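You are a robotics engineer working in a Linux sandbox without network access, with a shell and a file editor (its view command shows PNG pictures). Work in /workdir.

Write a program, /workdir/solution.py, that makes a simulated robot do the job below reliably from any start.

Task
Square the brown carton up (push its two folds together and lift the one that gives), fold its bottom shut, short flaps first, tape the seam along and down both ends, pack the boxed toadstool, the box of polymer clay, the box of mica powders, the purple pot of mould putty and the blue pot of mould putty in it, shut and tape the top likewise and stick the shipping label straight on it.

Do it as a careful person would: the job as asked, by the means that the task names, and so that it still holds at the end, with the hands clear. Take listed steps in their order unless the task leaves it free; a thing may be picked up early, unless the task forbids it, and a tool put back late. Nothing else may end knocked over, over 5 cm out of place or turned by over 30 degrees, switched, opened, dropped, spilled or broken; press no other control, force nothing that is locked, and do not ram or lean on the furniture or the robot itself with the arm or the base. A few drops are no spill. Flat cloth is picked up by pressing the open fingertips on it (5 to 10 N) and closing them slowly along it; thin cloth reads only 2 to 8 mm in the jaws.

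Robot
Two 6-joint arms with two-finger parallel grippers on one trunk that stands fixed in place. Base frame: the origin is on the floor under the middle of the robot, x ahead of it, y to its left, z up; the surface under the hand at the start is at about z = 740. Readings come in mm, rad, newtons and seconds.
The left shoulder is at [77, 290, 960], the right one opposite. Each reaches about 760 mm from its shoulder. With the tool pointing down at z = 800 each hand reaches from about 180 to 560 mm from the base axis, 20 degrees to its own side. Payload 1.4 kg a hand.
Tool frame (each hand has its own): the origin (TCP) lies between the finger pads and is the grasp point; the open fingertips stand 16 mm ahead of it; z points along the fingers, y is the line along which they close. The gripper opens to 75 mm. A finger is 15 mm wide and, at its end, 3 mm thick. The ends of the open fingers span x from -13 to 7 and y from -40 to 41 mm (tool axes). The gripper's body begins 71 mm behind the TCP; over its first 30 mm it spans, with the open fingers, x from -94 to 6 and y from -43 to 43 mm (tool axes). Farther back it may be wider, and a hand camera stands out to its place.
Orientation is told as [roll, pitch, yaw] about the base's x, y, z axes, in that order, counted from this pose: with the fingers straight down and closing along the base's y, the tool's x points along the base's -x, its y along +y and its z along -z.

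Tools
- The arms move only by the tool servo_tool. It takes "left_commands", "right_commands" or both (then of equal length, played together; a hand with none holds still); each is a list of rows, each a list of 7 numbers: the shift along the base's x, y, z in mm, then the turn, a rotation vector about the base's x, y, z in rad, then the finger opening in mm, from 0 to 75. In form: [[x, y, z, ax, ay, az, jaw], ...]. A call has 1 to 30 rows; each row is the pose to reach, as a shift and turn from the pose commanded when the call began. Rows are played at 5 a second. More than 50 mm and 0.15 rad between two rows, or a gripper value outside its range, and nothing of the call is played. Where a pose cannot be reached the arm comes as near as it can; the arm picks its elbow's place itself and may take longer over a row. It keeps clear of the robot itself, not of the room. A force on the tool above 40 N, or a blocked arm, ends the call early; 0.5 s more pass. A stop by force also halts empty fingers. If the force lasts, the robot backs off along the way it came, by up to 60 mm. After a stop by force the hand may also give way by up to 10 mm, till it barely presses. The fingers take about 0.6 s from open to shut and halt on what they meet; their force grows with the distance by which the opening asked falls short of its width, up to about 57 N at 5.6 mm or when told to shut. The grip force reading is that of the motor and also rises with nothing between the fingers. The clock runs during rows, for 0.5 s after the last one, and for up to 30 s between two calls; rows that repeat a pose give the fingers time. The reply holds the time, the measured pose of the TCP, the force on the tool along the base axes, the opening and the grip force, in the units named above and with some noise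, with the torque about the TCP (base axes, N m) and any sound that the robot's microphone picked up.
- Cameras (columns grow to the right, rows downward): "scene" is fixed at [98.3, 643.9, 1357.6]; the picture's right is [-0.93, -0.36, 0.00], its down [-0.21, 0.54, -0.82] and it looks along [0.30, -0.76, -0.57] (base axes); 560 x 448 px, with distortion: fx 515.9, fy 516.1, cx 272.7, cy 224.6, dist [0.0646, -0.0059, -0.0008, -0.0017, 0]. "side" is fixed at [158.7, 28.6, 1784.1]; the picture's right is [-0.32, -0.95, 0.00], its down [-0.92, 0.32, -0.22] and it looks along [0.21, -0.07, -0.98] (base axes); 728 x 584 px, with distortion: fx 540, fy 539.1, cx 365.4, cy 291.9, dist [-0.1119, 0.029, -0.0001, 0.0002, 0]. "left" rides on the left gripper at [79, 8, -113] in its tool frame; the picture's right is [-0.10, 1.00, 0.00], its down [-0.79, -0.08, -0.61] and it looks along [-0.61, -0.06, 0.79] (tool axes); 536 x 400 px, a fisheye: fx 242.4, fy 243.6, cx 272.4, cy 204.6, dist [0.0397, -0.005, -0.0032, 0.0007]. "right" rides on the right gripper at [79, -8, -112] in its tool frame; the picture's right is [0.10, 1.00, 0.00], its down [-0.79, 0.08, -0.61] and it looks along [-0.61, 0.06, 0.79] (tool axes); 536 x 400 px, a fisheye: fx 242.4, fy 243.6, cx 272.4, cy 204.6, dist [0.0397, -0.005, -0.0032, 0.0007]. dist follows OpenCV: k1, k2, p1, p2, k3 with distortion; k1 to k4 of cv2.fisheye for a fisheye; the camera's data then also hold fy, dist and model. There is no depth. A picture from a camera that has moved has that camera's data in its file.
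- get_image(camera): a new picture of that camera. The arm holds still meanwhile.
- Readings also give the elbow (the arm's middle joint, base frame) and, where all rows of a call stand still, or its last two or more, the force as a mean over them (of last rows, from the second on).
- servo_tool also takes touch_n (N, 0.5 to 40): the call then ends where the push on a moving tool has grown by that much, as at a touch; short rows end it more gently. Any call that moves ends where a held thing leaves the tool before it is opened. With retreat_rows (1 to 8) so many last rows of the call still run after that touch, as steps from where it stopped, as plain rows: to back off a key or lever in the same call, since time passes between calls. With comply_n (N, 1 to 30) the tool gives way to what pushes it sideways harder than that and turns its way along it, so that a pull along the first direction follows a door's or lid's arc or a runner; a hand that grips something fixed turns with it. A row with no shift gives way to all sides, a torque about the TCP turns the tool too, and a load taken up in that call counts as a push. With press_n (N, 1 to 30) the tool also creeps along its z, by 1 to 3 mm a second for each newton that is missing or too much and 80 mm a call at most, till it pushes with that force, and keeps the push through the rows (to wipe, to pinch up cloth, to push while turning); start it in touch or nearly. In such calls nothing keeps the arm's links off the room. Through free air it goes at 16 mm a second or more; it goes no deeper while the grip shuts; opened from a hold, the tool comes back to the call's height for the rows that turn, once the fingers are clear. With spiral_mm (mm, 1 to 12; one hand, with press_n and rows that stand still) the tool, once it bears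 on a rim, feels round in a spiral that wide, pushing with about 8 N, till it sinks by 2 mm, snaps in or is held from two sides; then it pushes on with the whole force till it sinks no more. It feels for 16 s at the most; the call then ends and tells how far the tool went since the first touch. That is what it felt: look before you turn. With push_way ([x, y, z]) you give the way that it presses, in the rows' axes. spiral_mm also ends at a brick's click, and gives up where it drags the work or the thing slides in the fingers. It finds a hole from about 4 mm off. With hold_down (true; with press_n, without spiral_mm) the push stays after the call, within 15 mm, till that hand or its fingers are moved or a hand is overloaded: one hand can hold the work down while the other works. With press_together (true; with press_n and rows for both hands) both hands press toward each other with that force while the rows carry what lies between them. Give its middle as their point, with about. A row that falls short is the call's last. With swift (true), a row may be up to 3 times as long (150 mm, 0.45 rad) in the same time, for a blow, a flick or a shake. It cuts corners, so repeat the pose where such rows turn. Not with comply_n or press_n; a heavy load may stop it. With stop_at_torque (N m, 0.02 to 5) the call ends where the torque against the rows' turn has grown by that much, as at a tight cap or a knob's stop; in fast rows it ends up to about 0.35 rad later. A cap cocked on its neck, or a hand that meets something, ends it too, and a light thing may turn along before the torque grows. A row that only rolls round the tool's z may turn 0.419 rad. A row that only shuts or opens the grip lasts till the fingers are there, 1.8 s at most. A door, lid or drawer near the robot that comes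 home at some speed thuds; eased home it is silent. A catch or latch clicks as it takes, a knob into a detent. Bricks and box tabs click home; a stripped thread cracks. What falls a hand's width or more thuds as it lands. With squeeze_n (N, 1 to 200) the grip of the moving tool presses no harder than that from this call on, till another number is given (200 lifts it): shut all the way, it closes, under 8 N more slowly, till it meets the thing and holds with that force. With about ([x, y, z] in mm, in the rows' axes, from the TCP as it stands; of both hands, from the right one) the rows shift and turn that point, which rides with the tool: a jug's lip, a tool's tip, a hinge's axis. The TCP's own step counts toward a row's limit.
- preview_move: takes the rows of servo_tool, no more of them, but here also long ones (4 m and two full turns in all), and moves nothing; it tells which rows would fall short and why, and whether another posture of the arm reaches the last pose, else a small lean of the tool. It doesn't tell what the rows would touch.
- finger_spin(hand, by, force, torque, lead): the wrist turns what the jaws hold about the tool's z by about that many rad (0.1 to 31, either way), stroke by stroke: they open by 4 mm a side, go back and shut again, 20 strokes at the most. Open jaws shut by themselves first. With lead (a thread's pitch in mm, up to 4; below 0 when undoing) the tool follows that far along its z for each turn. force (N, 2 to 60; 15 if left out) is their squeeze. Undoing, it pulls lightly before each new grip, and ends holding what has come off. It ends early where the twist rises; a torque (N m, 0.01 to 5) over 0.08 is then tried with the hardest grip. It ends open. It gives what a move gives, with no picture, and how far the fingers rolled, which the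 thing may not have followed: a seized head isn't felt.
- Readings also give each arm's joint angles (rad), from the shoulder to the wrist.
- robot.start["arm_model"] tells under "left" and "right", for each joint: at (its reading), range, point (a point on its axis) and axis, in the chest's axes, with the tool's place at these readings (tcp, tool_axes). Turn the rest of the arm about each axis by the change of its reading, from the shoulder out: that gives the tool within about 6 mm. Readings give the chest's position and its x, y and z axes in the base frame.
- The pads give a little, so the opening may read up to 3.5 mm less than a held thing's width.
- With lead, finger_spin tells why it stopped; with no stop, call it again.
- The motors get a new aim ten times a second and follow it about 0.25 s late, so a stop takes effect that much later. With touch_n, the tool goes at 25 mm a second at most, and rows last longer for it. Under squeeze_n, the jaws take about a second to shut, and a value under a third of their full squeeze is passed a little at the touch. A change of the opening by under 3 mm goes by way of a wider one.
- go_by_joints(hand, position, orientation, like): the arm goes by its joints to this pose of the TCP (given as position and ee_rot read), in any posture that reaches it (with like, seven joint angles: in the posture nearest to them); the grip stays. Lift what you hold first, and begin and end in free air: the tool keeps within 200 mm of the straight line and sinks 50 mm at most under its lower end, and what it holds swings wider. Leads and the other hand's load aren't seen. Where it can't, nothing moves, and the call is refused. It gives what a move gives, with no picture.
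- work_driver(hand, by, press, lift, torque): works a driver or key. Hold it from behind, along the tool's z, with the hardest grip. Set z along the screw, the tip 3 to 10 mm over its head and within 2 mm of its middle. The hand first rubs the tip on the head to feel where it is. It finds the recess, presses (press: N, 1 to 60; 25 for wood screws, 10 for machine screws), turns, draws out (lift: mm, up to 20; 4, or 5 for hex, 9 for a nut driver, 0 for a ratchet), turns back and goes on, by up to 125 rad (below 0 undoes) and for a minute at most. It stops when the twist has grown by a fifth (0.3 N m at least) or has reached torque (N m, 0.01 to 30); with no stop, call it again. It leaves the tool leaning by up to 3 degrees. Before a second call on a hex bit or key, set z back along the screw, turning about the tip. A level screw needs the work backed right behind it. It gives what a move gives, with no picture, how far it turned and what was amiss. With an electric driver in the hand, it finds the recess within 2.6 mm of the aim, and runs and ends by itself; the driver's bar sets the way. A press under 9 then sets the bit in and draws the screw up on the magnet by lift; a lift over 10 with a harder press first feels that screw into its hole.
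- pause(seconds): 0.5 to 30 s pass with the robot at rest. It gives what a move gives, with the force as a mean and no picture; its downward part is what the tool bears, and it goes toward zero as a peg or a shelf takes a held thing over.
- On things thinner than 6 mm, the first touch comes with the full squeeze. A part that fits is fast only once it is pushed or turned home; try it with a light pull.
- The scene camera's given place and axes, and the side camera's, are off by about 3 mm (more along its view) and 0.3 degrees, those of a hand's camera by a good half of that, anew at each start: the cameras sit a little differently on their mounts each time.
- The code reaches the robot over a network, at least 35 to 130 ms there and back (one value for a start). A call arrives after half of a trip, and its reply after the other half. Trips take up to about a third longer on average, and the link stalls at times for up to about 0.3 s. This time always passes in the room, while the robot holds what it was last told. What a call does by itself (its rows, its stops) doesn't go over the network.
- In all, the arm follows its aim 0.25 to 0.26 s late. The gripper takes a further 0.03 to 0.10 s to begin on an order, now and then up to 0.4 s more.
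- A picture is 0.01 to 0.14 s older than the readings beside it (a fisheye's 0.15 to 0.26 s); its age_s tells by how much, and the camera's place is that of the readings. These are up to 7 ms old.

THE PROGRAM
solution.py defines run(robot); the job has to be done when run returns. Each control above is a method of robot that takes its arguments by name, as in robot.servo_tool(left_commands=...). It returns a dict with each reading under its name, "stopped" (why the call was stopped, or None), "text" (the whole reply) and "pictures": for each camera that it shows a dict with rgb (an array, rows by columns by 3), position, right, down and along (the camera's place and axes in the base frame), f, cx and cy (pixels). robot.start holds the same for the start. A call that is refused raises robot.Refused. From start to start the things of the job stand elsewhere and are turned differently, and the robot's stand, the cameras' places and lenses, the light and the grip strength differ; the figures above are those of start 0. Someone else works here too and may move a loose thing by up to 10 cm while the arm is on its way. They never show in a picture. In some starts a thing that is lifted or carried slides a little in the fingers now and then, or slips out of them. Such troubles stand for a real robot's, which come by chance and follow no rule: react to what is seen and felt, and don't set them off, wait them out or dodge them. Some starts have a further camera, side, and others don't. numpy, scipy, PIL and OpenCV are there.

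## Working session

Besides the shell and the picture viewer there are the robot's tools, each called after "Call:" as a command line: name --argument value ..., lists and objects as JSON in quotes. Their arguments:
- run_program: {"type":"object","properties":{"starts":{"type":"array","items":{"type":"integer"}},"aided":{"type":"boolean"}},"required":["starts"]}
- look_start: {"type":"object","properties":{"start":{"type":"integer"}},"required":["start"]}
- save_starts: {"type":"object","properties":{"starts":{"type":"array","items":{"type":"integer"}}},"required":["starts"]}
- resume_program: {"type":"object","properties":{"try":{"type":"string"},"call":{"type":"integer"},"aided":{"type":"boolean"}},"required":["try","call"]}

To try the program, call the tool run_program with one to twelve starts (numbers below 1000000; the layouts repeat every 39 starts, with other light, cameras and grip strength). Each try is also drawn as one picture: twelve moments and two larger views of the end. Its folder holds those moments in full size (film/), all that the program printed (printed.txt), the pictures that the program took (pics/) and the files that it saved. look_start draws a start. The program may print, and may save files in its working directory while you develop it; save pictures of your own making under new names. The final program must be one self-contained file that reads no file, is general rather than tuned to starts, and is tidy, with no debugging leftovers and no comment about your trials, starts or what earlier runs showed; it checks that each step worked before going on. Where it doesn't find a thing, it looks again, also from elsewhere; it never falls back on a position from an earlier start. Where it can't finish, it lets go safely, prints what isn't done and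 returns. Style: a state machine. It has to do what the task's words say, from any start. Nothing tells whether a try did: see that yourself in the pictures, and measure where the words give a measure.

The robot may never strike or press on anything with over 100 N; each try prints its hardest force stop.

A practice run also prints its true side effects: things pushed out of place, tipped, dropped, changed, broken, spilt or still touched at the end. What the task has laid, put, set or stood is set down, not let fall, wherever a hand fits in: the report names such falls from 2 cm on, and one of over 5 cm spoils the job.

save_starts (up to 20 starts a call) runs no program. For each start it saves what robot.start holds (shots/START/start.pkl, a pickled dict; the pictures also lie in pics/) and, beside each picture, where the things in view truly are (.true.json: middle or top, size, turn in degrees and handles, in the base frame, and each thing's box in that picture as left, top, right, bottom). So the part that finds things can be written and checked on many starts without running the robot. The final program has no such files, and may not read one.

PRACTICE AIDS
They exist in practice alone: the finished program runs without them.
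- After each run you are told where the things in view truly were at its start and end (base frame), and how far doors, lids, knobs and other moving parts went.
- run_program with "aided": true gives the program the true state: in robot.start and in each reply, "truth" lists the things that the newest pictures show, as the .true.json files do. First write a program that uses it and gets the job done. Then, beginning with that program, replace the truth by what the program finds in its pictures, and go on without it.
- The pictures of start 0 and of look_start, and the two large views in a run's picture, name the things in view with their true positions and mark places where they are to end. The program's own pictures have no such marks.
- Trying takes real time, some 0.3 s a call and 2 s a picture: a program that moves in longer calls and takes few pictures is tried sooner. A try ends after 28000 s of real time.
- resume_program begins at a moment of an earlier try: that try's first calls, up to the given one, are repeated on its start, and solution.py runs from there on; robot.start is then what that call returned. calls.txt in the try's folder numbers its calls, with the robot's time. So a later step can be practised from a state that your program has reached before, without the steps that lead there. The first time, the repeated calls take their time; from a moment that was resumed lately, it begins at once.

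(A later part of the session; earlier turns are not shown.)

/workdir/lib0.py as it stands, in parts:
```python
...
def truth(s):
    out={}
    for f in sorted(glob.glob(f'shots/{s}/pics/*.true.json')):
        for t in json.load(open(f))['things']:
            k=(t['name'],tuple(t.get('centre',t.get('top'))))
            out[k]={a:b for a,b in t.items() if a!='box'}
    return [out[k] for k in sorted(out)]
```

```bash
cd /workdir && cat src/20_arm.py dev/cam.py dev/dbg.py
```

```text
# ---------------------------------------------------------------- the arms

TIP = vec(-3, 0, 16)
# The hand as balls (x, y, z, radius) in the tool frame; a finger's y counts from its inner face.
FINGER = np.array([(-8, 2, 14, 2), (2, 2, 14, 2), (0, 3, 0, 4), (-1, 5, -15, 5), (-4, 8, -32, 8), (-8, 12, -54, 12),
                   (-20, 3, 1, 4), (-33, 4, -13, 5), (-46, 6, -28, 7), (-62, 10, -44, 10), (-83, 12, -57, 12),
                   (-18, 6, -20, 7), (-25, 10, -40, 10), (-45, 12, -55, 12)], float)
PALM = np.array([(x, y, -76, 12) for x in (-83, -58, -32, -6) for y in (-30, 30)]
                + [(-83, 0, -76, 12), (-6, 0, -76, 12), (-88, 0, -97, 12), (-45, 0, -105, 29), (-45, 0, -140, 29),
                   (-44, 0, -170, 29), (5, 3, -121, 6), (30, 5, -121, 6), (55, 7, -121, 6), (84, 8, -119, 16)], float)


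class Load:
    """What a hand carries: its mass in kg, where that acts, and its shape as balls, all in the tool frame."""

    def __init__(self, mass=0.0, middle=TIP, balls=()):
        self.mass, self.middle, self.balls = mass, middle, np.reshape(balls, (-1, 4))


class Arm:
    """One soft arm: its calibration, its shape, and the pose that it was last sent to."""
    FRICTION = vec(4, 10, 9, 7, 8, 7) / 1000
    STIFFNESS = vec(80, 80, 80, 10, 10, 10)
    FLEX = vec(0, 1.4, 0.9, 3, 3, 0) / 1000
    PLAY = vec(2.5, 0.6, 0.3, 0.3, 1.3, 1) / 1000

    def __init__(self, start, side):
        self.side = side
        self.chain = Chain(start, side)
        self.sign, self.base = self.chain.sign, self.chain.base
        self.offset, self.way = np.zeros(6), np.zeros(6)
        self.load, self.point, self.push = Load(), TIP, NO_PUSH
        self.read(start)
        self.jaw = self.width
        self.rest_where_it_is()

    def read(self, reply):
        s = self.side
        self.q = np.array(reply[s + "_joint angles"])[Chain.JOINTS]
        self.read_pose = (np.array(reply[s + "_position"]),
                          Rotation.from_euler("xyz", reply[s + "_ee_rot"]).as_matrix() @ DOWN)
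        self.force = np.array(reply[s + "_contact_force"])
        self.width = reply[s + "_grip_width"]

    def rest_where_it_is(self):
        self.sent, self.push = self.read_pose, NO_PUSH
        self.aim = self.true_angles()
        self.p, self.R = self.pose()

    def torques(self, q, push):
        """Joint torques (N m) from the arm's own weight, and from its load and from what it pushes on."""
        p, R, o, axes = self.chain.forward(q)
        middles = np.array([(o[1] + o[2]) / 2, (o[2] + o[3]) / 2, (o[3] + o[4]) / 2, o[5], p + R @ vec(-44, 0, -100),
                            p + R @ self.load.middle, p + R @ self.point])
        forces = np.vstack([np.outer([1.3, 1.0, 0.45, 0.4, 0.6, self.load.mass], -9.8 * Z), -push])
        each = (np.cross(middles[:, None] - o, forces[:, None]) * axes).sum(-1) / 1000
        return np.tril(each[:5], 1).sum(0), each[5:].sum(0)

    def true_angles(self):
        return self.q + self.offset + self.FLEX * sum(self.torques(self.q, self.push)) - self.PLAY * self.way

    def pose(self, q=None):
        """Where the steered point truly is, and the tool's axes."""
        p, R = self.chain.forward(self.true_angles() if q is None else q)[:2]
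        return p + R @ self.point, R

    def steer(self, point):
        """Make this point of the tool frame the one that waypoints refer to."""
        self.p, self.point = self.p + self.R @ (point - self.point), point

    def angles(self, p, R):
        return self.chain.inverse(p - R @ self.point, R)

    def slack(self, q):
        return self.chain.slack(q - self.offset)

    def command(self, q, push):
        """The pose to send so that the arm truly comes to these angles and pushes there with that force."""
        self.way = np.clip(self.way + (q - self.aim) / 0.004, -1, 1)
        self.aim = q
        own, outer = self.torques(q, push)
        q = q - self.offset - self.FLEX * (own + outer) + (self.FRICTION + self.PLAY) * self.way - outer / self.STIFFNESS
        return self.chain.forward(np.clip(q, self.chain.low - 0.02, self.chain.high + 0.02))[:2]

    def hand_balls(self, jaw):
        finger = FINGER + vec(0, jaw / 2, 0, 0)
        return np.vstack([finger, finger * vec(1, -1, 1, 1), PALM * vec(1, self.sign, 1, 1), self.load.balls])

    def balls(self, q=None, jaw=None):
        """Centres and radii of balls that fill the hand, its load and the arm."""
        p, R, o, axes = self.chain.forward(self.aim if q is None else q)
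        hand = self.hand_balls(self.width if jaw is None else jaw)
        shoulder, elbow, pitch, wrist = np.moveaxis(o[..., 1:5, :], -2, 0)
        side = self.sign * axes[..., 4, :]
        crank = elbow + 0.24 * np.cross(pitch - elbow, axes[..., 2, :])
        limb = ([(wrist + 62 * side, 39), ((wrist + pitch) / 2 + 35 * side, 38), (pitch, 42), (elbow, 48)]
                + [(crank + t * (pitch - crank), 36) for t in (0, 0.2, 0.4, 0.6, 0.8)]
                + [(shoulder + t * (elbow - shoulder), 38) for t in (0.55, 0.78)])
        centres = np.concatenate([p[..., None, :] + hand[:, :3] @ np.swapaxes(R, -1, -2),
                                  np.stack([c for c, _ in limb], -2)], -2)
        return centres, np.r_[hand[:, 3], [r for _, r in limb]]

    def room_wanted(self):
        """The gap that each ball should keep: little at the fingertips, whose place is best known."""
        hand = self.hand_balls(0)
        return np.r_[np.clip(0.15 * norm(hand[:, :3] - self.point), 3, 16), np.full(11, 22)]

    def rate(self, points, axes, jaw, blocks, touched=(), others=None):
        """Rates strokes, given as points (T, 3) or (N, T, 3) and tool axes (N, T, 3, 3): 1 is roomy, 0 just possible.

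        The balls at the steered point may meet the touched blocks. others are balls (T, M, 3) with their radii."""
        q = self.angles(points, axes)
        score = self.slack(q).min(-1) / 0.25
        able = np.flatnonzero(score > 0)
        score[score <= 0] -= 10
        if len(able):
            centres, radii = self.balls(q[able], jaw)
            wanted = self.room_wanted()
            gap = gaps(centres, radii, blocks)
            far = wanted > 3
            gap[..., far] = np.minimum(gap[..., far], gaps(centres[..., far, :], radii[far], touched))
            if others is not None:
                gap = np.minimum(gap, gaps_between(centres, radii, *others) - 12)
            score[able] = np.minimum(score[able], (gap / wanted).min((-1, -2)))
        return np.minimum(score, 0.9 + 0.1 * score)

    def route(self, goal, jaw, blocks, others):
        """Joint angles to pass on the way to a goal so that the arm keeps clear."""
        start, steps = self.aim, np.linspace(0, 1, 9)[:, None]
        weights = vec(450, 450, 400, 260, 200, 120)

        def gap(q):
            centres, radii = self.balls(q, jaw)
            return np.minimum(gaps(centres, radii, blocks), gaps_between(centres, radii, *others) - 12)

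        at_ends = gap(np.array([start, goal]))

        def cost(vias):
            nodes = np.concatenate([np.tile(start, (len(vias), 1, 1)), vias, np.tile(goal, (len(vias), 1, 1))], 1)
            legs = np.diff(nodes, axis=1)
            q = (nodes[:, :-1, None] + steps * legs[:, :, None]).reshape(len(vias), -1, 6)
            wanted = np.minimum(at_ends[0] + 0.1 * norm((q - start) * weights)[..., None] - 2,
                                at_ends[1] + 0.1 * norm((q - goal) * weights)[..., None] - 2)
            lack = np.maximum(np.minimum(wanted, 28) - gap(q), 0).max(-1)
            return norm(legs * weights).sum(-1) + 60 * lack.max(-1) + 10 * lack.sum(-1), lack.max(-1)

        best = np.array([(2 * start + goal) / 3, (start + 2 * goal) / 3])
        (least,), (lack,) = cost(best[None])
        random = np.random.default_rng(0)
        ends = [self.pose(q) for q in (start, goal)]
        for attempt, spread in enumerate((110, 80, 50, 30, 20, 150, 60, 30, 15)):
            if lack < 1 or (attempt == 5 and lack < 12):
                break
            vias = best + random.normal(size=(50, 2, 6)) * spread / weights * (random.random((50, 2, 1)) < 0.8)
            if attempt == 0:
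                raised = [[self.angles(p + up * Z - back * R[:, 2], R) for p, R in ends]
                          for up in (0, 50, 100, 160, 230) for back in (0, 60, 130)]
                vias = np.concatenate([vias, raised])
            vias = np.clip(vias, self.chain.low + self.offset, self.chain.high + self.offset)
            costs, lacks = cost(vias)
            k = costs.argmin()
            if costs[k] < least:
                best, least, lack = vias[k], costs[k], lacks[k]
        if lack > 24:
            raise Trouble(f"the {self.side} arm finds no free way")
        return [*best, goal]


class Rig:
    """Both arms, moved together."""

    def __init__(self, robot):
        self.robot = robot
        self.left, self.right = self.arms = [Arm(robot.start, s) for s in ("left", "right")]

    def other(self, arm):
        return self.right if arm is self.left else self.left

    def take(self, reply):
        for arm in self.arms:
            arm.read(reply)
        return reply

    def wait(self, seconds):
        self.take(self.robot.pause(seconds=seconds))

    def move(self, paths, speed=100, spin=0.5):
        """Straight moves. paths maps arms to waypoints (place, axes, jaw, push); what is None or left out stays."""
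        rows = {arm: [] for arm in paths}
        last = {arm: (arm.p, arm.R, arm.jaw, arm.push) for arm in paths}
        for i in range(max(map(len, paths.values()))):
            goals, count = {}, 1
            for arm, path in paths.items():
                given = tuple(path[min(i, len(path) - 1)]) + (None,) * 4
                goal = goals[arm] = [old if new is None else new for old, new in zip(last[arm], given)]
                count = max(count, math.ceil(5 * max(norm(goal[0] - last[arm][0]) / speed,
                                                     norm(rotvec(goal[1] @ last[arm][1].T)) / spin,
                                                     norm(goal[3] - last[arm][3]) / 15)))
            for arm, (p, R, jaw, push) in goals.items():
                p0, R0, jaw0, push0 = last[arm]
                for t in np.arange(1, count + 1) / count:
                    q = arm.angles(p0 + t * (p - p0), rot(t * rotvec(R @ R0.T)) @ R0)
                    if arm.slack(q) < -0.08:
                        raise Trouble(f"the {arm.side} hand cannot reach {p.round()}")
                    rows[arm].append((q, jaw0 + t * (jaw - jaw0), push0 + t * (push - push0)))
            last = goals
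        self.play(rows)

    def go(self, arm, p, R, jaw, blocks, speed=220):
        """Takes a hand to a pose through free air."""
        goal = arm.angles(p, R)
        if arm.slack(goal) < -0.08:
            raise Trouble(f"the {arm.side} hand cannot reach {p.round()}")
        rows, q0 = [], arm.aim
        for q in arm.route(goal, max(jaw, arm.width), blocks, self.other(arm).balls()):
            count = math.ceil(5 * max(norm(arm.pose(q)[0] - arm.pose(q0)[0]) / speed, norm(q - q0) * 250 / speed, 0.1))
            rows += [(q0 + t * (q - q0), jaw if rows else arm.jaw, NO_PUSH) for t in np.arange(1, count + 1) / count]
            q0 = q
        self.play({arm: rows})

    def play(self, rows):
        """Plays rows (joint angles, jaw, push), cut into calls that the robot accepts."""
        arms = list(rows)
        queue = list(zip(*[[arm.command(q, push) + (jaw,) for q, jaw, push in rows[arm]] for arm in arms]))
        for arm in arms:
            q, arm.jaw, arm.push = rows[arm][-1]
            arm.p, arm.R = arm.pose(q)
        while queue:
            batch, before = [], [arm.sent for arm in arms]
            while queue and len(batch) < 30:
                steps = [(p - p0, rotvec(R @ R0.T)) for (p, R, _), (p0, R0) in zip(queue[0], before)]
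                if any(norm(shift) > 48 or norm(twist) > 0.14 for shift, twist in steps):
                    queue.insert(0, [(p0 + shift / 2, rot(twist / 2) @ R0, row[2])
                                     for (shift, twist), (p0, R0), row in zip(steps, before, queue[0])])
                elif any(norm(rotvec(row[1] @ arm.sent[1].T)) > 1.2 for row, arm in zip(queue[0], arms)):
                    break
                else:
                    batch.append(queue.pop(0))
                    before = [row[:2] for row in batch[-1]]
            reply = self.take(self.robot.servo_tool(**{
                arm.side + "_commands": [np.r_[p - arm.sent[0], rotvec(R @ arm.sent[1].T), np.clip(jaw, 0, 75)].tolist()
                                         for p, R, jaw in column] for arm, column in zip(arms, zip(*batch))}))
            for arm, pose in zip(arms, before):
                arm.sent = pose
            note(self, reply, arms)  # DEBUG
            if reply["stopped"]:
                for arm in arms:
                    arm.rest_where_it_is()
                raise Trouble(reply["stopped"])


import numpy as np, cv2


class View:
    """One picture with its camera."""

    def __init__(self, picture):
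        self.rgb = np.ascontiguousarray(picture["rgb"])
        self.p = np.array(picture["position"], float)
        u, _, vt = np.linalg.svd(np.column_stack([picture[k] for k in ("right", "down", "along")]))
        self.R = u @ vt
        self.f = np.array([picture["f"], picture.get("fy", picture["f"])], float)
        self.c = np.array([picture["cx"], picture["cy"]], float)
        self.dist = np.r_[np.array(picture.get("dist", []), float), np.zeros(5)][:5]
        self.fisheye = picture.get("model") == "fisheye"

    def project(self, points):
        """Pixels of points of the base frame; far outside the picture for what the lens cannot see."""
        c = (np.asarray(points, float) - self.p) @ self.R
        k = self.dist
        if self.fisheye:
            r = np.hypot(c[..., 0], c[..., 1]) + 1e-9
            t = np.arctan2(r, c[..., 2])
            t2 = t * t
            uv = c[..., :2] * (t * (1 + t2 * (k[0] + t2 * (k[1] + t2 * (k[2] + t2 * k[3])))) / r)[..., None]
            bad = t > 1.5
        else:
            depth = np.maximum(c[..., 2], 1e-3)
            x, y = c[..., 0] / depth, c[..., 1] / depth
            r2 = x * x + y * y
            bad = r2 > 2
            r2 = np.minimum(r2, 2)
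            gain = 1 + r2 * (k[0] + r2 * (k[1] + r2 * k[4]))
            uv = np.stack([x * gain + 2 * k[2] * x * y + k[3] * (r2 + 2 * x * x),
                           y * gain + k[2] * (r2 + 2 * y * y) + 2 * k[3] * x * y], -1)
        return np.where(bad[..., None], -1e4, uv * self.f + self.c)

    def rays(self, pixels):
        uv = ((np.asarray(pixels, float) - self.c) / self.f).reshape(-1, 1, 2)
        if self.fisheye:
            xy = cv2.fisheye.undistortPoints(uv, np.eye(3), self.dist[:4])
        else:
            xy = cv2.undistortPoints(uv, np.eye(3), self.dist)
        d = np.c_[xy.reshape(-1, 2), np.ones(len(xy))] @ self.R.T
        return d / np.linalg.norm(d, axis=1, keepdims=True)

    def on_level(self, pixels, z):
        d = self.rays(pixels)
        return self.p + d * ((z - self.p[2]) / d[:, 2:])

    def sample(self, points, image=None):
        uv = self.project(points).astype(np.float32)
        return cv2.remap(self.rgb if image is None else image, uv[..., 0], uv[..., 1], cv2.INTER_LINEAR)
import pickle, time
np.set_printoptions(precision=1,suppress=True,linewidth=200)
CAL1={'left':vec(4,-20,10,-35,0,10)/1000,'right':vec(-18,-8,0,-17,-30,-29)/1000}
def note(rig,reply,arms):
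    extra = [l for l in reply['text'].split('\n') if not l.startswith(('time', 'left_', 'right_', 'chest', 'left joints', 'right joints', 'stops so', 'stopped'))]
    if extra or reply["stopped"]: print('NOTE', reply['time'], reply["stopped"], extra)
class Dbg:
    def __init__(s,rig):
        s.rig=rig; s.robot=rig.robot; s.T={}; s.n=0; s.upd(s.robot.start)
    def upd(s,r):
        seen={}
        for t in r.get('truth',[]):
            n=t['name'].replace('brown carton ','')
            if n in seen and 'pot' in n: n+='2'
            seen[n]=t
        s.T.update(seen); return seen
    def snap(s,tag,cams=('side','scene')):
        seen={}
        for c in cams:
            r=s.robot.get_image(camera=c); seen.update(s.upd(r))
            cv2.imwrite(f's{s.n:02d}_{tag}_{c}.png',r['pictures'][c]['rgb'][...,::-1])
        s.n+=1
        c=seen.get('brown carton')
        print(tag,' '.join('%s=%.0f'%(''.join(w[0] for w in n.split()),t['now']) for n,t in sorted(seen.items()) if abs(t.get('now',0))>2.5 and n not in('back wall','right wall')), (np.int_(c['centre']).tolist(),c['yaw'],c['tilt']) if c else '', *['%s d%s F%s w%.0f'%(a.side[0],np.int_(np.round(a.pose()[0]-a.p)),np.int_(a.force.round()),a.width) for a in s.rig.arms])
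        return seen
    def save(s,tag,**more):
        st={'n':s.robot.n,'T':s.T,'sn':s.n,'more':more,'arms':[{k:(v.__dict__ if k=='load' else v) for k,v in a.__dict__.items() if k!='chain'} for a in s.rig.arms],
            'start':{k:v for k,v in s.robot.first.items() if k in('arm_model','chest position')}}
        pickle.dump(st,open(f'ck_{tag}.pkl','wb')); print('CK',tag,s.robot.n)
class Counted:
    def __init__(s,robot,st):
        s._r=robot; s.n=st['n'] if st else 0; s.first=s.start={**(st['start'] if st else {}),**robot.start}; s.Refused=robot.Refused
    def __getattr__(s,k):
        f=getattr(s._r,k)
        def g(*a,**kw): s.n+=1; return f(*a,**kw)
        return g
def begin(robot):
    import base64
    st=pickle.loads(base64.b64decode(STATE)) if 'STATE' in globals() else None
    robot=Counted(robot,st)
    if 'left_position' not in robot.start: robot.start.update(robot.pause(seconds=.5))
    rig=Rig(robot); D=Dbg(rig)
    if st:
        for a,d in zip(rig.arms,st['arms']):
            a.__dict__.update(d); a.load=Load(**d['load']) if isinstance(d['load'],dict) else Load()
            if 'aim_q' in d: a.aim=a.__dict__.pop('aim_q'); a.p,a.R=a.pose(a.aim)
        D.T=st['T']; D.n=st['sn']; D.more=st['more']
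    else:
        for a in rig.arms: a.offset=CAL1[a.side]; a.rest_where_it_is()
    return robot,rig,rig.left,rig.right,D
def gun_axes(t,phi):
    c,s=math.cos(math.radians(phi)),math.sin(math.radians(phi)); u=-(t*c+Z*s); v=Z*c-t*s
    return np.column_stack([u,v,np.cross(u,v)])
def frame(D):
    c=D.T['brown carton']; a=math.radians(c['yaw']); t=-vec(math.cos(a),math.sin(a),0); n=np.cross(t,Z)
    w=math.radians(D.T['left wall']['now']); m=vec(*c['centre'])+76.5*(n*math.sin(w)-t*math.cos(w)); m[2]=0
    return m,t,n
def world(D,gun=True):
    B=[Block('table',(800,0,640),(1000,2000,200)),Block('bar',(0,0,840),(240,900,120)),Block('post',(0,0,1200),(70,70,700)),Block('printer',(710,-285,778),(150,120,76))]
    for n,t in D.T.items():
        if n.startswith(('box','pot')) or (gun and 'gun' in n): B.append(Block(n,t['centre'],t['size'],turn(Z,t['yaw'])))
    return B
def carton(D,H=918,**ang):
    c,t,n=frame(D); A=np.column_stack([t,-n,Z]); B=[Block('body',c+Z*(740+H)/2,(217,157,H-740),A)]
    for name,o,h,wd,dz in (('left',t,107,146,-4),('right',-t,107,146,-4),('front',-n,77,210,0),('back',n,77,210,0)):
        a=ang.get(name,D.T[name+' bottom flap']['now']); d=Z*cos(a)-o*sin(a); e=np.cross(Z,o)
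        B.append(Block(name,c+o*h+Z*(H+dz)+38*d,(76,wd,4),np.column_stack([d,e,np.cross(d,e)])))
    return B
HEARD=[]
def quiet(rig,reply,arms):
    HEARD.extend(l[7:] if l.startswith('heard') else l[:60] for l in reply['text'].split('\n') if l.startswith(('heard','right hand','left hand','stopped')))
def heard():
    s='+'.join(HEARD).replace(', ',''); HEARD.clear(); return s
```

```bash
cd /workdir && for f in e8 e9 e10 e11 e14; do echo "#### $f"; cat dev/$f.py; done
```

```text
#### e8
def run(robot):
    robot,rig,L,R,D=begin(robot)
    x=505; yl=140
    RL=tool_axes(vec(0,-.57,-.82),x=-X); RR=tool_axes(vec(0,.55,-.8),x=-X)
    rig.move({L:[(vec(x,yl+12,860),RL,0),(vec(x,yl+12,750),)],R:[(vec(x,yl-372,860),RR,10),(vec(x,yl-372,750),)]})
    rig.move({L:[(vec(x,yl+12,740),None,None,-4*Z)],R:[(vec(x,yl-372,745),None,None,-4*Z)]},speed=30)
    rig.move({L:[(vec(x,yl+3,740),None,None,-4*Z-4*Y)],R:[(vec(x,yl-360,745),None,None,-4*Z+8*Y)]},speed=10)
    rig.move({R:[(vec(x,yl-360,765),None,None,8*Y)]},speed=20)
    for f in (15,20,25):
        rig.move({L:[(None,None,None,-Y*(f-4)-6*Z)],R:[(vec(x,yl-360,755+f),None,None,Y*f-Z*f*.08)]},speed=4)
        T=D.snap('push%d'%f,('side',))
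        if D.T['left wall']['now']>8: break
    def arc(a,f=Y*2): return (vec(x,yl-210-150*math.cos(math.radians(a))-3,742+150*math.sin(math.radians(a))-min(a,60)/8),None,None,f)
    rig.move({R:[arc(30)],L:[(None,None,None,-2*Y-4*Z)]},speed=40)
    rig.move({R:[arc(a) for a in range(35,96,5)]},speed=60)
    D.snap('a95',('scene',))
    rig.move({R:[arc(95,-3*Z)]*2,L:[(None,None,None,0*Y),(L.p+Y*10+Z*40,),(L.p+Y*140+Z*130-X*90,)]},speed=100)
    D.save('a95'); D.snap('left off',('scene',))
    for top in (115,130,145,160):
        rig.move({R:[arc(a,-2*Z) for a in range(top-15,top+1,5)]},speed=60); D.snap('a%d'%top,('scene',))
    rig.move({R:[arc(a,0*Z) for a in range(top,85,-10)]+[(arc(90)[0]+40*Z,)]},speed=60); D.snap('rel',('scene',))
    for k in range(3):
        robot.pause(seconds=5); D.snap('rel',('scene',))
#### e9
def run(robot):
    robot,rig,L,R,D=begin(robot)
    x=505; yl=140
    def arc(a,f=Y*2): return (vec(x,yl-210-150*math.cos(math.radians(a))-3,742+150*math.sin(math.radians(a))-min(a,60)/8),None,None,f)
    rig.move({R:[arc(a,-2*Z) for a in range(100,136,5)]},speed=60); D.snap('a135',('scene',))
    rig.move({R:[arc(a,0*Z) for a in range(130,85,-10)]+[(arc(90)[0]+40*Z,)]},speed=60); D.snap('rel',('side',))
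    c0=vec(*D.T['brown carton']['centre'])+vec(0,-5,76); c1=vec(430,-40,0)
    w=turn(Y,45)@Z; RL=tool_axes(turn(w,50)@-Y,y=w); RR=tool_axes(vec(.5,.7,-.5),x=-Z)
    rig.move({L:[(c0+130*Y+80*Z,RL,66),(c0+130*Y,)],R:[(c0-150*Y+110*Z,RR,0),(c0-130*Y,)]})
    rig.move({L:[(c0+113*Y,),(None,None,None,-7*Y)],R:[(c0-113*Y,),(None,None,None,7*Y)]},speed=30); D.snap('squeeze',('scene','left'))
    pl,pr=[],[]
    for t in np.linspace(0,1,7):
        B=turn(Z,25*t)@turn(Y,90*t); c=c0*(1-t)+c1*t; c[2]=740+78*math.cos(t*math.pi/2)+127*math.sin(t*math.pi/2)+15
        pl.append((c+113*B@Y,B@RL,None,-7*B@Y)); pr.append((c-113*B@Y,turn(Z,25*t)@RR,None,7*B@Y))
    rig.move({L:pl,R:pr},speed=60); D.snap('turned',('scene',))
    rig.move({L:[(L.p-18*Z,)],R:[(R.p-18*Z,)]},speed=30); D.snap('set',('scene',))
    t=B@Y
    rig.move({L:[(None,None,None,0*Y),(L.p+30*t,)],R:[(None,None,None,0*Y),(R.p-30*t,)]},speed=40); D.snap('free',('scene','side'))
    D.save('stood')
    print({k:v['centre'] for k,v in D.T.items() if 'wall' in k})
#### e10
def run(robot):
    robot,rig,L,R,D=begin(robot)
    c,t,n=frame(D); H=914
    Rs={a:tool_axes(-a.sign*t*.7-Z*.7,x=a.sign*t) for a in rig.arms}
    def at(a,ang,r=62): 
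        s,k=math.sin(math.radians(ang)),math.cos(math.radians(ang))
        return (c+a.sign*(t*(107-r*s+6*k)-6*n)+Z*(H+r*k+6*s),)
    rig.move({a:[(c+a.sign*t*170+Z*900,None,50),(c+a.sign*t*170+Z*960,Rs[a]),(c+a.sign*t*125+Z*975,)] for a in rig.arms})
    for g in (0,10,20,30,45):
        rig.move({a:[at(a,g)] for a in rig.arms},speed=40); D.snap('f%d'%g,('side',))
    for top in (60,90,120):
        rig.move({a:[at(a,g,62-g/5) for g in range(50,top+1,10)] for a in rig.arms},speed=60); D.snap('f%d'%top,('side','scene'))
        rig.move({a:[at(a,g) for g in range(top,-1,-10)] for a in rig.arms},speed=60); D.snap('rel',('side',))
    rig.move({a:[(a.p+40*Z+a.sign*t*60,)] for a in rig.arms}); D.save('short'); D.snap('end')
#### e11
def run(robot):
    robot,rig,L,R,D=begin(robot)
    c,t,n=frame(D); H=914
    def at(a,ang,r=55,f=5): 
        s,k=math.sin(math.radians(ang)),math.cos(math.radians(ang))
        return (c+a.sign*t*(107-r*s+8*k)+Z*(H+r*k+2*s),None,None,-f*(Z*s+a.sign*t*k*.5))
    for a in (L,R):
        Rv=tool_axes(-Z-a.sign*t*.05+n*.15,x=a.sign*t)
        rig.move({a:[(at(a,30)[0]+20*Z,Rv,30)]+[at(a,g,f=min(5,(g-40)/10)) for g in range(40,111,10)]},speed=80); D.snap('f110',('side',))
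        for top in (125,140) if a is L else (125,140,150):
            rig.move({a:[at(a,g) for g in range(top-10,top+1,5)]},speed=60); D.snap('f%d'%top,('side','scene'))
        if a is R: robot.pause(seconds=8)
        rig.move({a:[at(a,g,f=0) for g in range(top,20,-10)]},speed=60); D.snap('rel',('side',))
        rig.move({a:[(a.p+60*Z+a.sign*t*120,)]})
    D.save('short'); D.snap('end')
#### e14
def run(robot):
    robot,rig,L,R,D=begin(robot)
    c,t,n=frame(D); W=world(D); C=carton(D)
    print(robot.preview_move(left_commands=[[0,0,0,0,0,0,30],[900,0,0,0,0,0,30]])["text"])
    c1=vec(425,15,0); yaw=22
    T=np.linspace(0,1,5); B=np.array([turn(Z,yaw*s) for s in T]); path={}
    for a in rig.arms:
        o=a.sign*t; P=c+T[:,None]*(c1-c)+B@o*111+Z*(872+10*(T>0)[:,None]); K=np.concatenate([closing_along(turn(t,r)@n) for r in range(0,180,15)])
        sc=np.minimum(a.rate(P,B@K[:,None],60,W),a.rate(P[:1],K[:,None],60,W,C))-K[:,:,2]@o*.5; k=sc.argmax(); print(a.side,sc[k],K[k][:,2])
        rig.go(a,P[0]+25*o,K[k],60,W+C); path[a]=[(P[0],),(None,None,None,-6*o)]+[(p,b@K[k],None,-6*b@o) for p,b in zip(P,B)]+[(P[-1]-12*Z,),(None,None,None,NO_PUSH),(P[-1]+30*B[-1]@o-10*Z,)]
    rig.move(path,speed=50); D.snap('moved'); D.save('moved')
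    c,t,n=frame(D); H=918; C=carton(D)
    def at(a,ang,r=62,f=4): return (c+a.sign*n*(77-r*sin(ang)+6*cos(ang))+Z*(H+r*cos(ang)+4*sin(ang)),None,None,-f*(Z*sin(ang)+a.sign*n*cos(ang)))
    for a in (L,R):
        K=ANY_WAY if a is L else closing_along(t); jaw=0 if a is L else 60
        half=Block('half',c-a.sign*n*50+Z*1000,(300,100,400),np.column_stack([t,-n,Z]))
        sc=np.min([a.rate(at(a,g)[0][None],K[:,None],jaw,W+[half],carton(D,front=g,back=g)) for g in (0,25,50)],0); k=sc.argmax(); print(a.side,sc[k],K[k][:,2],K[k][:,0])
        rig.go(a,at(a,-20)[0],K[k],jaw,W+C)
    D.snap('ready',('scene',))
    for g in (10,20,35,50):
        rig.move({a:[at(a,g-10),at(a,g)] for a in (L,R)},speed=50); D.snap('f%d'%g,('side','scene'))
    rig.move({a:[at(a,30,f=0),at(a,-10,f=0)] for a in (L,R)},speed=50); D.save('half'); D.snap('rel')
```

```bash
cd /workdir && for f in e19 e20 e21 e25; do echo "#### $f"; cat dev/$f.py; done; cat dev/dry.py; cat lib0.py
```

```text
#### e19
def run(robot):
    robot,rig,L,R,D=begin(robot); D.snap('go',('side',))
    c,t,n=frame(D); W=world(D); C=carton(D); H=918
    def at(a,ang,f=3,s=0,r=66):
        return (c+s*t+a.sign*n*(77-r*sin(ang)+6*cos(ang))+Z*(H+r*cos(ang)+4*sin(ang)),None,None,-f*(Z*sin(ang)+a.sign*n*cos(ang))*np.clip(ang/45,0,1))
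    p=c-32*n+Z*905; K=closing_along(t,3)
    sweep=[carton(D,back=g)[-1] for g in (0,20,40)]+[C[3]]
    sc=R.rate(np.array([p,p+45*Z]),K[:,None],75,W+sweep); k=sc.argmax(); print(sc[k],K[k][:,2]@n,K[k][:,0]@n)
    rig.go(R,p+45*Z,K[k],75,W+C)
    rig.move({R:[(p,None,None,-3*Z)]},speed=40)
    L.steer(vec(-3,0,4)); G=np.arange(0,61,15); B=np.array([turn(np.cross(n,Z),g) for g in G]); P=c+77*n+H*Z+93*t+B@Z*62
    K=closing_along(n,5); sc=L.rate(P,B@K[:,None],6,W+[carton(D,front=g)[3] for g in (0,20,40,60)],C[:1],R.balls())-.5*K[:,:,2]@t; k=sc.argmax(); print(sc[k],K[k][:,2],K[k][:,0])
    KL=K[k]; rig.go(L,P[0]-45*K[k][:,2],K[k],45,W+C)
    rig.move({L:[(P[0],),(),(None,None,0),(),(),(),()]},speed=50)
    for i in range(1,5):
        rig.move({L:[(P[i],B[i]@K[k],None,-Z*min(i+1,5))]},speed=50)
    rig.move({R:[(p+45*Z-10*n,None,None,NO_PUSH)]}); D.snap('out'); D.save('back')
    c,t,n=frame(D); ob=L.balls(); K=ANY_WAY
    sc=np.min([R.rate(at(R,g,s=-30)[0][None],K[:,None],0,W,carton(D,front=g,left=90,right=90,back=80),ob) for g in (-15,30,60,90)],0)+.3*K[:,:,2]@t; k=sc.argmax(); print(sc[k],K[k][:,2],K[k][:,0])
    rig.go(R,at(R,-20,s=-30)[0],K[k],0,W+carton(D))
    for g in (30,60,90):
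        rig.move({R:[at(R,h,7,-30,r=60) for h in (g-20,g-10,g)],L:[(None,None,None,-5*Z-4*n*cos(g))]},speed=50); D.snap('g%d'%g,('side','scene'))
    rig.move({R:[(None,None,None,-12*Z)],L:[(None,None,12,NO_PUSH),(),(),(P[3]+10*t,B[3]@KL),(P[2]+40*t,B[2]@KL)]},speed=50); D.snap('let'); D.save('both')
    c,t,n=frame(D); L.steer(TIP); G=(15,30,45,60,75,90); P=np.array([at(L,g,s=60,r=66-g/8)[0]-24*n for g in G]); K=np.concatenate([closing_along(turn(Z,a)@n) for a in(-20,0,20)])
    sc=L.rate(P,K[:,None],45,W,carton(D)[:1],R.balls()); k=sc.argmax(); print(sc[k],K[k][:,2],K[k][:,0])
    rig.go(L,P[0]+25*Z,K[k],45,W+carton(D))
    for p,g in zip(P,G):
        rig.move({L:[(p,None,None,at(L,g,g/10)[3])],R:[(None,None,None,-12*Z+g/10*cos(g)*n)]},speed=50); D.snap('h%d'%g,('side','scene'))
    rig.move({L:[(None,None,None,-17*Z)],R:[(None,None,None,NO_PUSH),(R.p+50*Z-50*n,)]}); D.snap('shut'); D.save('shut')
#### e20
def run(robot):
    robot,rig,L,R,D=begin(robot)
    c,t,n=frame(D); W=world(D); H=918
    def at(a,ang,f=3,s=0,r=66):
        return (c+s*t+a.sign*n*(77-r*sin(ang)+6*cos(ang))+Z*(H+r*cos(ang)+4*sin(ang)),None,None,-f*(Z*sin(ang)+a.sign*n*cos(ang))*np.clip(ang/45,0,1))
    pin=L.point; L.steer(pin+L.R.T@(c+77*n+H*Z-L.p))
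    way=[(-112,58,0,0),(-95,58,3,1),(-80,56,6,2),(-60,53,6,3),(-35,48,5,4),(-22,30,4,6),(-20,15,2,8),(-20,3,0,10)]
    P=np.array([c+u*n+Z*(H+h) for u,h,_,_ in way]); K=tool_axes(-Z+.2*n,x=-n)
    rig.go(R,P[0],K,0,W+carton(D))
    for p,(u,h,f,g) in list(zip(P,way))[1:]:
        rig.move({R:[(p,None,None,f*n-g*Z)],L:[(None,None,None,-4*Z-f*n)]},speed=50); D.snap('g%d'%u,('side','scene'))
    KL=L.R; L.steer(pin); hinge=c+77*n+H*Z; B=turn(np.cross(n,Z),-25); p=hinge+B@(L.p-hinge)
    rig.move({R:[(None,None,None,-13*Z)],L:[(p,B@KL,None,NO_PUSH),(None,None,20),(),(),(p+40*t,)]},speed=50); D.snap('let'); D.save('both')
    c,t,n=frame(D); L.steer(TIP); G=(25,45,60,75,90); P=np.array([at(L,g,s=75,r=66-g/8)[0]-24*n for g in G]); K=np.concatenate([closing_along(turn(Z,a)@n) for a in(-20,0,20)])
    sc=L.rate(P,K[:,None],45,W,carton(D)[:1],R.balls()); k=sc.argmax(); print(sc[k],K[k][:,2],K[k][:,0])
    rig.go(L,P[0]+25*Z,K[k],45,W+carton(D))
    for p,g in zip(P,G):
        f=np.clip((g-30)/3,0,9); rig.move({L:[(p,None,None,at(L,g,f)[3])],R:[(None,None,None,-13*Z+f*cos(g)*n*.7)]},speed=50); D.snap('h%d'%g,('side','scene'))
    rig.move({L:[(None,None,None,-17*Z)],R:[(None,None,None,NO_PUSH),(R.p+40*Z-50*n,)]}); D.snap('shut'); D.save('shut')
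#### e21
def run(robot):
    robot,rig,L,R,D=begin(robot)
    c,t,n=frame(D); W=world(D); H=918
    def at(a,ang,f=3,s=0,r=66):
        return (c+s*t+a.sign*n*(77-r*sin(ang)+6*cos(ang))+Z*(H+r*cos(ang)+4*sin(ang)),None,None,-f*(Z*sin(ang)+a.sign*n*cos(ang))*np.clip(ang/45,0,1))
    L.steer(TIP); G=(25,45,60,75,90); P=np.array([at(L,g,s=65,r=66-g/8)[0]-24*n for g in G]); K=closing_along(n)
    sc=L.rate(P,K[:,None],45,W,carton(D)[:1],R.balls())-K[:,2,2]; k=sc.argmax(); print(sc[k],K[k][:,2],K[k][:,0])
    rig.go(L,P[0]+25*Z,K[k],45,W+carton(D))
    rig.move({L:[(p,None,None,at(L,g,(g-25)/10)[3]) for p,g in zip(P,G)]},speed=50)
    rig.move({L:[(None,None,None,-9.5*Z)],R:[(None,None,None,NO_PUSH),(R.p+40*Z-50*n,)]}); D.snap('shut',('side','scene','left')); D.save('shut')
    G=turn(Z,6); hub=vec(469,-378,769)+G@vec(37,9,0); Rg=turn(Y,-10)@DOWN
    g=vec(-89,-27,-14); h=hub+G@g; C=carton(D); W=world(D,False)
    rig.go(R,h+70*Z,G@Rg,60,W+C)
    rig.move({R:[(h,)]},speed=60)
    rig.move({R:[(None,None,0)]*4})
    R.load=Load(.35,TIP+Rg.T@vec(70,15,14))
    G=turn(Z,62); hub=hub-30*X; h=hub+G@g
    rig.move({R:[(R.p+20*Z,),(h+20*Z,G@Rg),(h,)]},speed=50); R.load=Load()
    Rg=turn(Y,-15)@turn(Z,180)@DOWN
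    rig.move({R:[(None,None,70)]*4+[(h+90*Z,),(h+90*Z,turn(Z,-30)@DOWN),(h+70*Z,G@Rg),(h+40*Z,)]})
    rig.move({R:[(h,)]},speed=40)
    rig.move({R:[(None,None,0)]*4})
    R.load=Load(.45,TIP+Rg.T@vec(70,15,14),[np.r_[TIP+Rg.T@vec(*b[:3]),b[3]] for b in ((194,-33,13,27),(89,27,14,58),(-90,0,0,20))])
    R.steer(TIP+Rg.T@vec(194,-33,13))
    rig.move({R:[(R.p+100*Z,)]},speed=80)
    rig.go(R,c-150*t+(H-40)*Z,gun_axes(t,88)@Rg,0,W+C,speed=150); D.snap('near',('side','scene','left','right')); D.save('near',Rg=Rg)
    A=('side','scene','left')
    rig.move({R:[(c-120*t+(H-40)*Z,),(None,None,None,5*t),(),()],L:[(),(None,None,None,-9.5*Z-4*t)]},speed=30); D.snap('wall',A)
    rig.move({R:[(c-120*t+H*Z,)]},speed=30); D.snap('edge',A)
    rig.move({R:[(c-116*t+(H+10)*Z,None,None,3*t-3*Z),(c-105*t+(H+13)*Z,gun_axes(t,80)@Rg,None,-5*Z+2*t),(c-50*t+(H+13)*Z,)],L:[(None,None,None,-9.5*Z-2*t)]},speed=30); D.snap('top',A); D.save('top',Rg=Rg)
#### e25
note=quiet
def run(robot):
    robot,rig,L,R,D=begin(robot); Rg=D.more['Rg']; W=world(D,False); H=918
    c,t,n=frame(D); c=c+12*n; A=('side','scene')
    def g(s,h,phi,ft,fz,o=0): return (c+s*t+(H+h)*Z+o*n,gun_axes(t,phi)@Rg,None,ft*t+fz*Z)
    def step(*a):
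        rig.move({R:[g(*a)]},speed=30); p,K=R.pose(); G=K@Rg.T; d=p-c-H*Z
        print('[%.0f,%.0f,%.0f|%.0f F%g]%s'%(d@t,d@n,d[2],np.degrees(np.arctan2(-G[2,0],-G[:,0]@t)),round(norm(R.push),1),heard()),end=' ')
    rig.move({L:[(None,None,None,NO_PUSH),(L.p+40*t+30*Z,)]})
    rig.go(L,vec(440,400,940),tool_axes(vec(.2,-.45,-1),x=Y),75,W+carton(D))
    step(0,13,87,0,-1); step(0,13,40,0,-1)
    for f in (1,2,3,4,5,6,7):
        step(60,13,40,0,-f); step(40,13,40,0,-f)
    print(); D.snap('a',A[:1])
    step(40,13,40,0,-1); step(40,13,87,0,-1)
    for f in (1,2,3,4,5,6):
        step(98,13,87,0,-f); step(75,13,87,0,-f)
    print(); D.snap('b',A[:1])
    for h in (16,22,28,34,40,50): step(75,h,87,0,0)
    step(-100,40,87,0,0); step(-100,13,87,0,-6); step(-92,13,87,0,-6); step(-84,13,87,0,-6); step(-76,13,87,0,-6); step(-76,60,87,0,0); step(-260,60,87,0,0)
    print(); D.snap('c',A[:1]); D.save('free',Rg=Rg)
import sys,pickle,os,numpy as np,time
sys.path.insert(0,'/workdir'); import solution as S
class Fake:
    class Refused(Exception): pass
    def __init__(s,n):
        s.start=pickle.load(open(f'/workdir/shots/{n}/start.pkl','rb'))
        from lib0 import truth
        s.start['truth']=truth(n) if not hasattr(S,'STATE') else []; s.r=dict(s.start); s.r['text']='time'
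        s.ch={k:S.Chain(s.start,k) for k in ('left','right')}
        s.q={k:np.array(s.start[k+'_joint angles'])[S.Chain.JOINTS] for k in s.ch}; s.cmd={k:s.ch[k].forward(s.q[k])[:2] for k in s.ch}
        if hasattr(S,'STATE'):
            import base64
            for d in pickle.loads(base64.b64decode(S.STATE))['arms']: s.cmd[d['side']]=d['sent']
    def servo_tool(s,**k):
        for a in s.ch:
            if a+'_commands' in k:
                p,R=s.cmd[a]
                for row in k[a+'_commands']:
                    s.cmd[a]=(p+row[:3],S.rot(row[3:6])@R); s.q[a]=s.ch[a].inverse(*s.cmd[a])
                s.r[a+'_joint angles']=np.insert(s.q[a],2,0); s.r[a+'_grip_width']=row[6]; s.r[a+'_position']=s.cmd[a][0]
                s.r[a+'_ee_rot']=S.Rotation.from_matrix(s.cmd[a][1]@S.DOWN).as_euler('xyz'); n=len(k[a+'_commands'])
        s.r['time']+=n/5+.5
        return dict(s.r)
    def pause(s,seconds): s.r['time']+=seconds; return dict(s.r)
    def get_image(s,camera): return dict(s.r)
    def preview_move(s,**k): return dict(s.r)
    def go_by_joints(s,**k): return dict(s.r)
f=Fake(int(sys.argv[1]) if len(sys.argv)>1 else 1); os.makedirs('/tmp/dry',exist_ok=True); os.chdir('/tmp/dry')
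S.Dbg.snap=lambda s,*a:{}
t=time.time(); S.run(f); print('time',f.r['time'],'cpu',time.time()-t)
import json,glob,pickle,numpy as np
def truth(s):
    out={}
    for f in sorted(glob.glob(f'shots/{s}/pics/*.true.json')):
        for t in json.load(open(f))['things']:
            k=(t['name'],tuple(t.get('centre',t.get('top'))))
            out[k]={a:b for a,b in t.items() if a!='box'}
    return [out[k] for k in sorted(out)]
```

View /workdir/start0/pics/000_side.png

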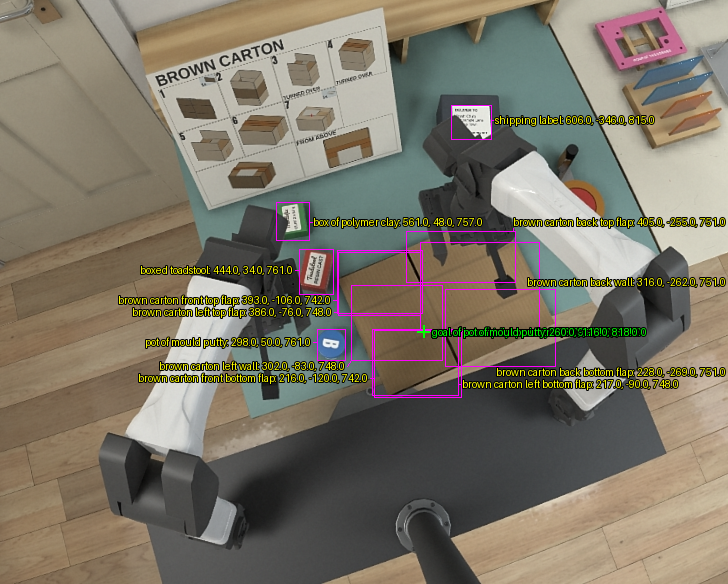

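View /workdir/start0/pics/000_scene.png

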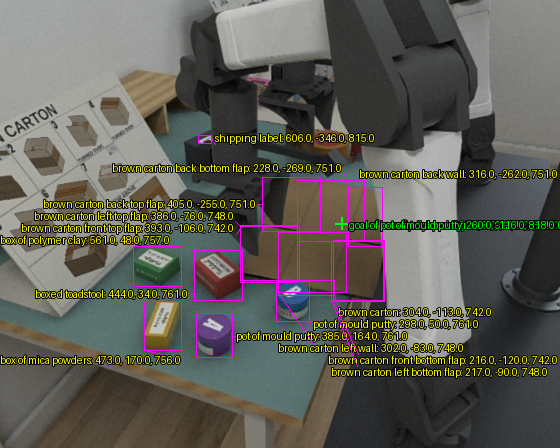

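```bash
cd /workdir && cat dev/a10.py; python3 -c "
from lib0 import *
for t in truth(1): print(t)
for s in range(20):
    T=truth(s); o=[]
    for t in T:
        n=t['name']
        if n=='brown carton' or not n.startswith('brown'): o.append('%s(%d,%d,%d)'%(n.split()[-1][:3],*t['centre'][:2],t.get('yaw',0)))
    print(s,*o)
"; ls pics | tail -30
```

```text
import sys,pickle; sys.path.insert(0,'/workdir'); sys.path.insert(0,'/workdir/dev')
from cam import *
ims=[]
xs=np.arange(800,100,-3.); ys=np.arange(400,-620,-3.)
P=np.stack(np.broadcast_arrays(xs[:,None],ys[None],750.),-1)
for s in range(20):
    st=pickle.load(open(f'/workdir/shots/{s}/start.pkl','rb')); v=View(st['pictures']['side'])
    im=v.sample(P).astype(float); im=np.clip(im*110/im.mean(),0,255).astype(np.uint8)
    for x in range(200,800,100):
        for y in range(-600,400,100): cv2.circle(im,(int((400-y)/3),int((800-x)/3)),2 if y==0 and x==400 else 1,(255,255,0) if y else (255,0,255),-1)
    cv2.putText(im,str(s),(3,16),0,.6,(255,255,0),2); ims.append(im)
cv2.imwrite('/workdir/pics/a.png',np.vstack([np.hstack(ims[i:i+4]) for i in range(0,20,4)])[...,::-1])
{'name': 'box of mica powders', 'centre': [638.0, 186.0, 756.0], 'size': [76.0, 36.0, 32.0], 'yaw': -100.0, 'tilt': 0, 'foot_top_z': [740.0, 772.0]}
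{'name': 'box of polymer clay', 'centre': [553.0, 222.0, 757.0], 'size': [62.0, 54.0, 34.0], 'yaw': -32.0, 'tilt': 0, 'foot_top_z': [740.0, 774.0]}
{'name': 'boxed toadstool', 'centre': [611.0, 346.0, 761.0], 'size': [72.0, 52.0, 42.0], 'yaw': 155.0, 'tilt': 0, 'foot_top_z': [740.0, 782.0]}
{'name': 'brown carton', 'centre': [505.0, 35.0, 742.0], 'size': [210.0, 101.0, 4.0], 'yaw': -90.0, 'tilt': 0, 'foot_top_z': [740.0, 743.0]}
{'name': 'brown carton back bottom flap', 'centre': [416.0, -115.0, 751.0], 'handles': [[386.0, -149.0, 751.0]], 'moves': 'turns', 'axis': [0.0, -1.0, 0.0], 'pivot': [454.0, -115.0, 751.0], 'now': 0.0, 'shut_open': [90.0, 0.0]}
{'name': 'brown carton front bottom flap', 'centre': [416.0, 35.0, 742.0], 'handles': [[386.0, 69.0, 742.0]], 'moves': 'turns', 'axis': [0.0, 1.0, 0.0], 'pivot': [454.0, 35.0, 742.0], 'now': 0.0, 'shut_open': [90.0, 0.0]}
{'name': 'brown carton front top flap', 'centre': [594.0, 35.0, 742.0], 'handles': [[624.0, 35.0, 742.0]], 'moves': 'turns', 'axis': [0.0, -1.0, 0.0], 'pivot': [556.0, 35.0, 742.0], 'now': 0.0, 'shut_open': [90.0, 0.0]}
{'name': 'brown carton inside', 'top': [460.0, 35.0, 818.0], 'size': [198.0, 138.0], 'yaw': -90.0}
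{'name': 'brown carton left bottom flap', 'centre': [420.0, 65.0, 748.0], 'handles': [[390.0, 41.0, 749.0]], 'moves': 'turns', 'axis': [0.0, -1.0, 0.03], 'pivot': [458.0, 65.0, 748.0], 'now': 0.0, 'shut_open': [90.0, 0.0]}
{'name': 'brown carton left top flap', 'centre': [590.0, 65.0, 748.0], 'handles': [[620.0, 65.0, 748.0]], 'moves': 'turns', 'axis': [0.0, 1.0, -0.03], 'pivot': [552.0, 65.0, 748.0], 'now': 0.0, 'shut_open': [90.0, 0.0]}
{'name': 'brown carton left wall', 'centre': [505.0, 65.0, 748.0], 'moves': 'turns', 'axis': [-1.0, 0.0, 0.0], 'pivot': [505.0, -10.0, 749.0], 'now': 2.0, 'shut_open': [90.0, 0.0]}
{'name': 'brown carton right bottom flap', 'centre': [420.0, -145.0, 744.0], 'handles': [[390.0, -121.0, 744.0]], 'moves': 'turns', 'axis': [0.0, 1.0, -0.03], 'pivot': [458.0, -145.0, 744.0], 'now': -0.0, 'shut_open': [90.0, 0.0]}
{'name': 'pot of mould putty', 'centre': [417.0, 336.0, 761.0], 'size': [54.0, 54.0, 42.0], 'yaw': 16.0, 'tilt': 0, 'foot_top_z': [740.0, 782.0]}
{'name': 'pot of mould putty', 'centre': [460.0, 227.0, 761.0], 'size': [54.0, 54.0, 42.0], 'yaw': 107.0, 'tilt': 0, 'foot_top_z': [740.0, 782.0]}
{'name': 'red tape gun', 'centre': [469.0, -378.0, 769.0], 'size': [307.0, 125.0, 58.0], 'yaw': 6.0, 'tilt': 0, 'foot_top_z': [740.0, 798.0], 'handles': [[377.0, -405.0, 769.0]]}
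{'name': 'shipping label', 'centre': [675.0, -285.0, 815.0], 'size': [76.0, 114.0, 0.0], 'yaw': -90.0, 'tilt': 0, 'foot_top_z': [814.0, 816.0]}
0 pow(473,170,106) cla(561,48,-9) toa(444,34,-29) car(304,-113,-85) put(298,50,152) put(385,164,79) lab(606,-346,-109)
1 pow(638,186,-100) cla(553,222,-32) toa(611,346,155) car(505,35,-90) put(417,336,16) put(460,227,107) gun(469,-378,6) lab(675,-285,-90)
2 pow(658,172,-167) cla(551,150,-157) toa(638,-21,-34) car(453,-98,-82) put(406,258,-162) put(450,161,159) lab(788,-309,-59)
3 pow(521,131,147) cla(295,237,101) toa(372,129,-9) car(454,-55,-109) put(392,237,87) put(539,247,-63) lab(684,-383,-68)
4 pow(463,114,71) cla(382,249,69) toa(529,244,-168) car(399,-61,-98) put(278,260,25) put(333,157,127) gun(374,-439,13) lab(615,-261,-69)
5 pow(536,164,-78) cla(360,264,131) toa(385,163,111) car(444,-36,-78) put(272,195,169) put(513,282,98) lab(664,-318,-96)
6 pow(488,-4,62) cla(399,141,68) toa(392,20,4) car(353,-194,-80) put(269,30,-147) put(270,128,116) lab(707,-439,-128)
7 pow(407,156,55) cla(367,269,67) toa(523,25,72) car(355,-15,-90) put(260,268,158) put(458,263,165) lab(525,-335,-90)
8 pow(575,76,-100) cla(344,150,118) toa(540,221,-120) car(401,-42,-70) put(299,251,-52) put(436,182,30) lab(705,-348,-92)
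9 pow(514,155,-89) cla(533,253,92) toa(448,262,85) car(383,-53,-87) put(294,224,-162) put(313,126,2) lab(663,-245,-99)
10 pow(631,55,113) cla(451,240,36) toa(478,121,-112) put(311,111,-69) put(314,203,28) lab(625,-385,-90)
11 pow(568,76,156) cla(515,239,12) toa(449,125,-159) car(437,-100,-87) put(408,239,136) put(617,219,30) gun(439,-498,5) lab(735,-402,-98) wal(595,-775,-90) wal(637,-775,-90)
12 pow(603,194,75) cla(404,241,113) toa(517,166,159) car(472,-22,-77) put(317,232,-6) put(348,100,-169) lab(670,-359,-123)
13 pow(511,277,-39) cla(652,173,32) toa(523,158,6) put(395,355,-168) put(412,246,-110) gun(464,-333,0) lab(712,-186,-120)
14 pow(579,257,99) cla(455,261,91) toa(263,243,-12) car(355,7,-100) put(312,335,-18) put(366,205,160) lab(692,-254,-108)
15 pow(607,71,46) cla(463,128,-101) toa(504,-7,82) car(475,-181,-71) put(384,81,177) put(398,-1,172) lab(703,-505,-114)
16 pow(415,108,176) cla(498,245,-4) toa(557,97,-43) car(436,-75,-93) put(270,218,-101) put(288,105,-110) lab(667,-318,-124)
17 pow(519,118,-94) cla(433,74,176) toa(444,-9,9) car(384,-173,-87) put(275,40,-77) put(306,150,179) lab(611,-432,-84)
18 pow(536,231,-138) cla(550,117,12) toa(380,75,-6) car(457,-107,-96) put(338,157,31) put(372,242,82) lab(642,-391,-88)
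19 pow(649,120,1) cla(679,49,-168) toa(510,110,0) put(358,150,6) put(490,217,-10) lab(675,-385,-90)
a.png
b.png
```

```bash
cd /workdir && python3 dev/a10.py
```

```text
(no output)
```

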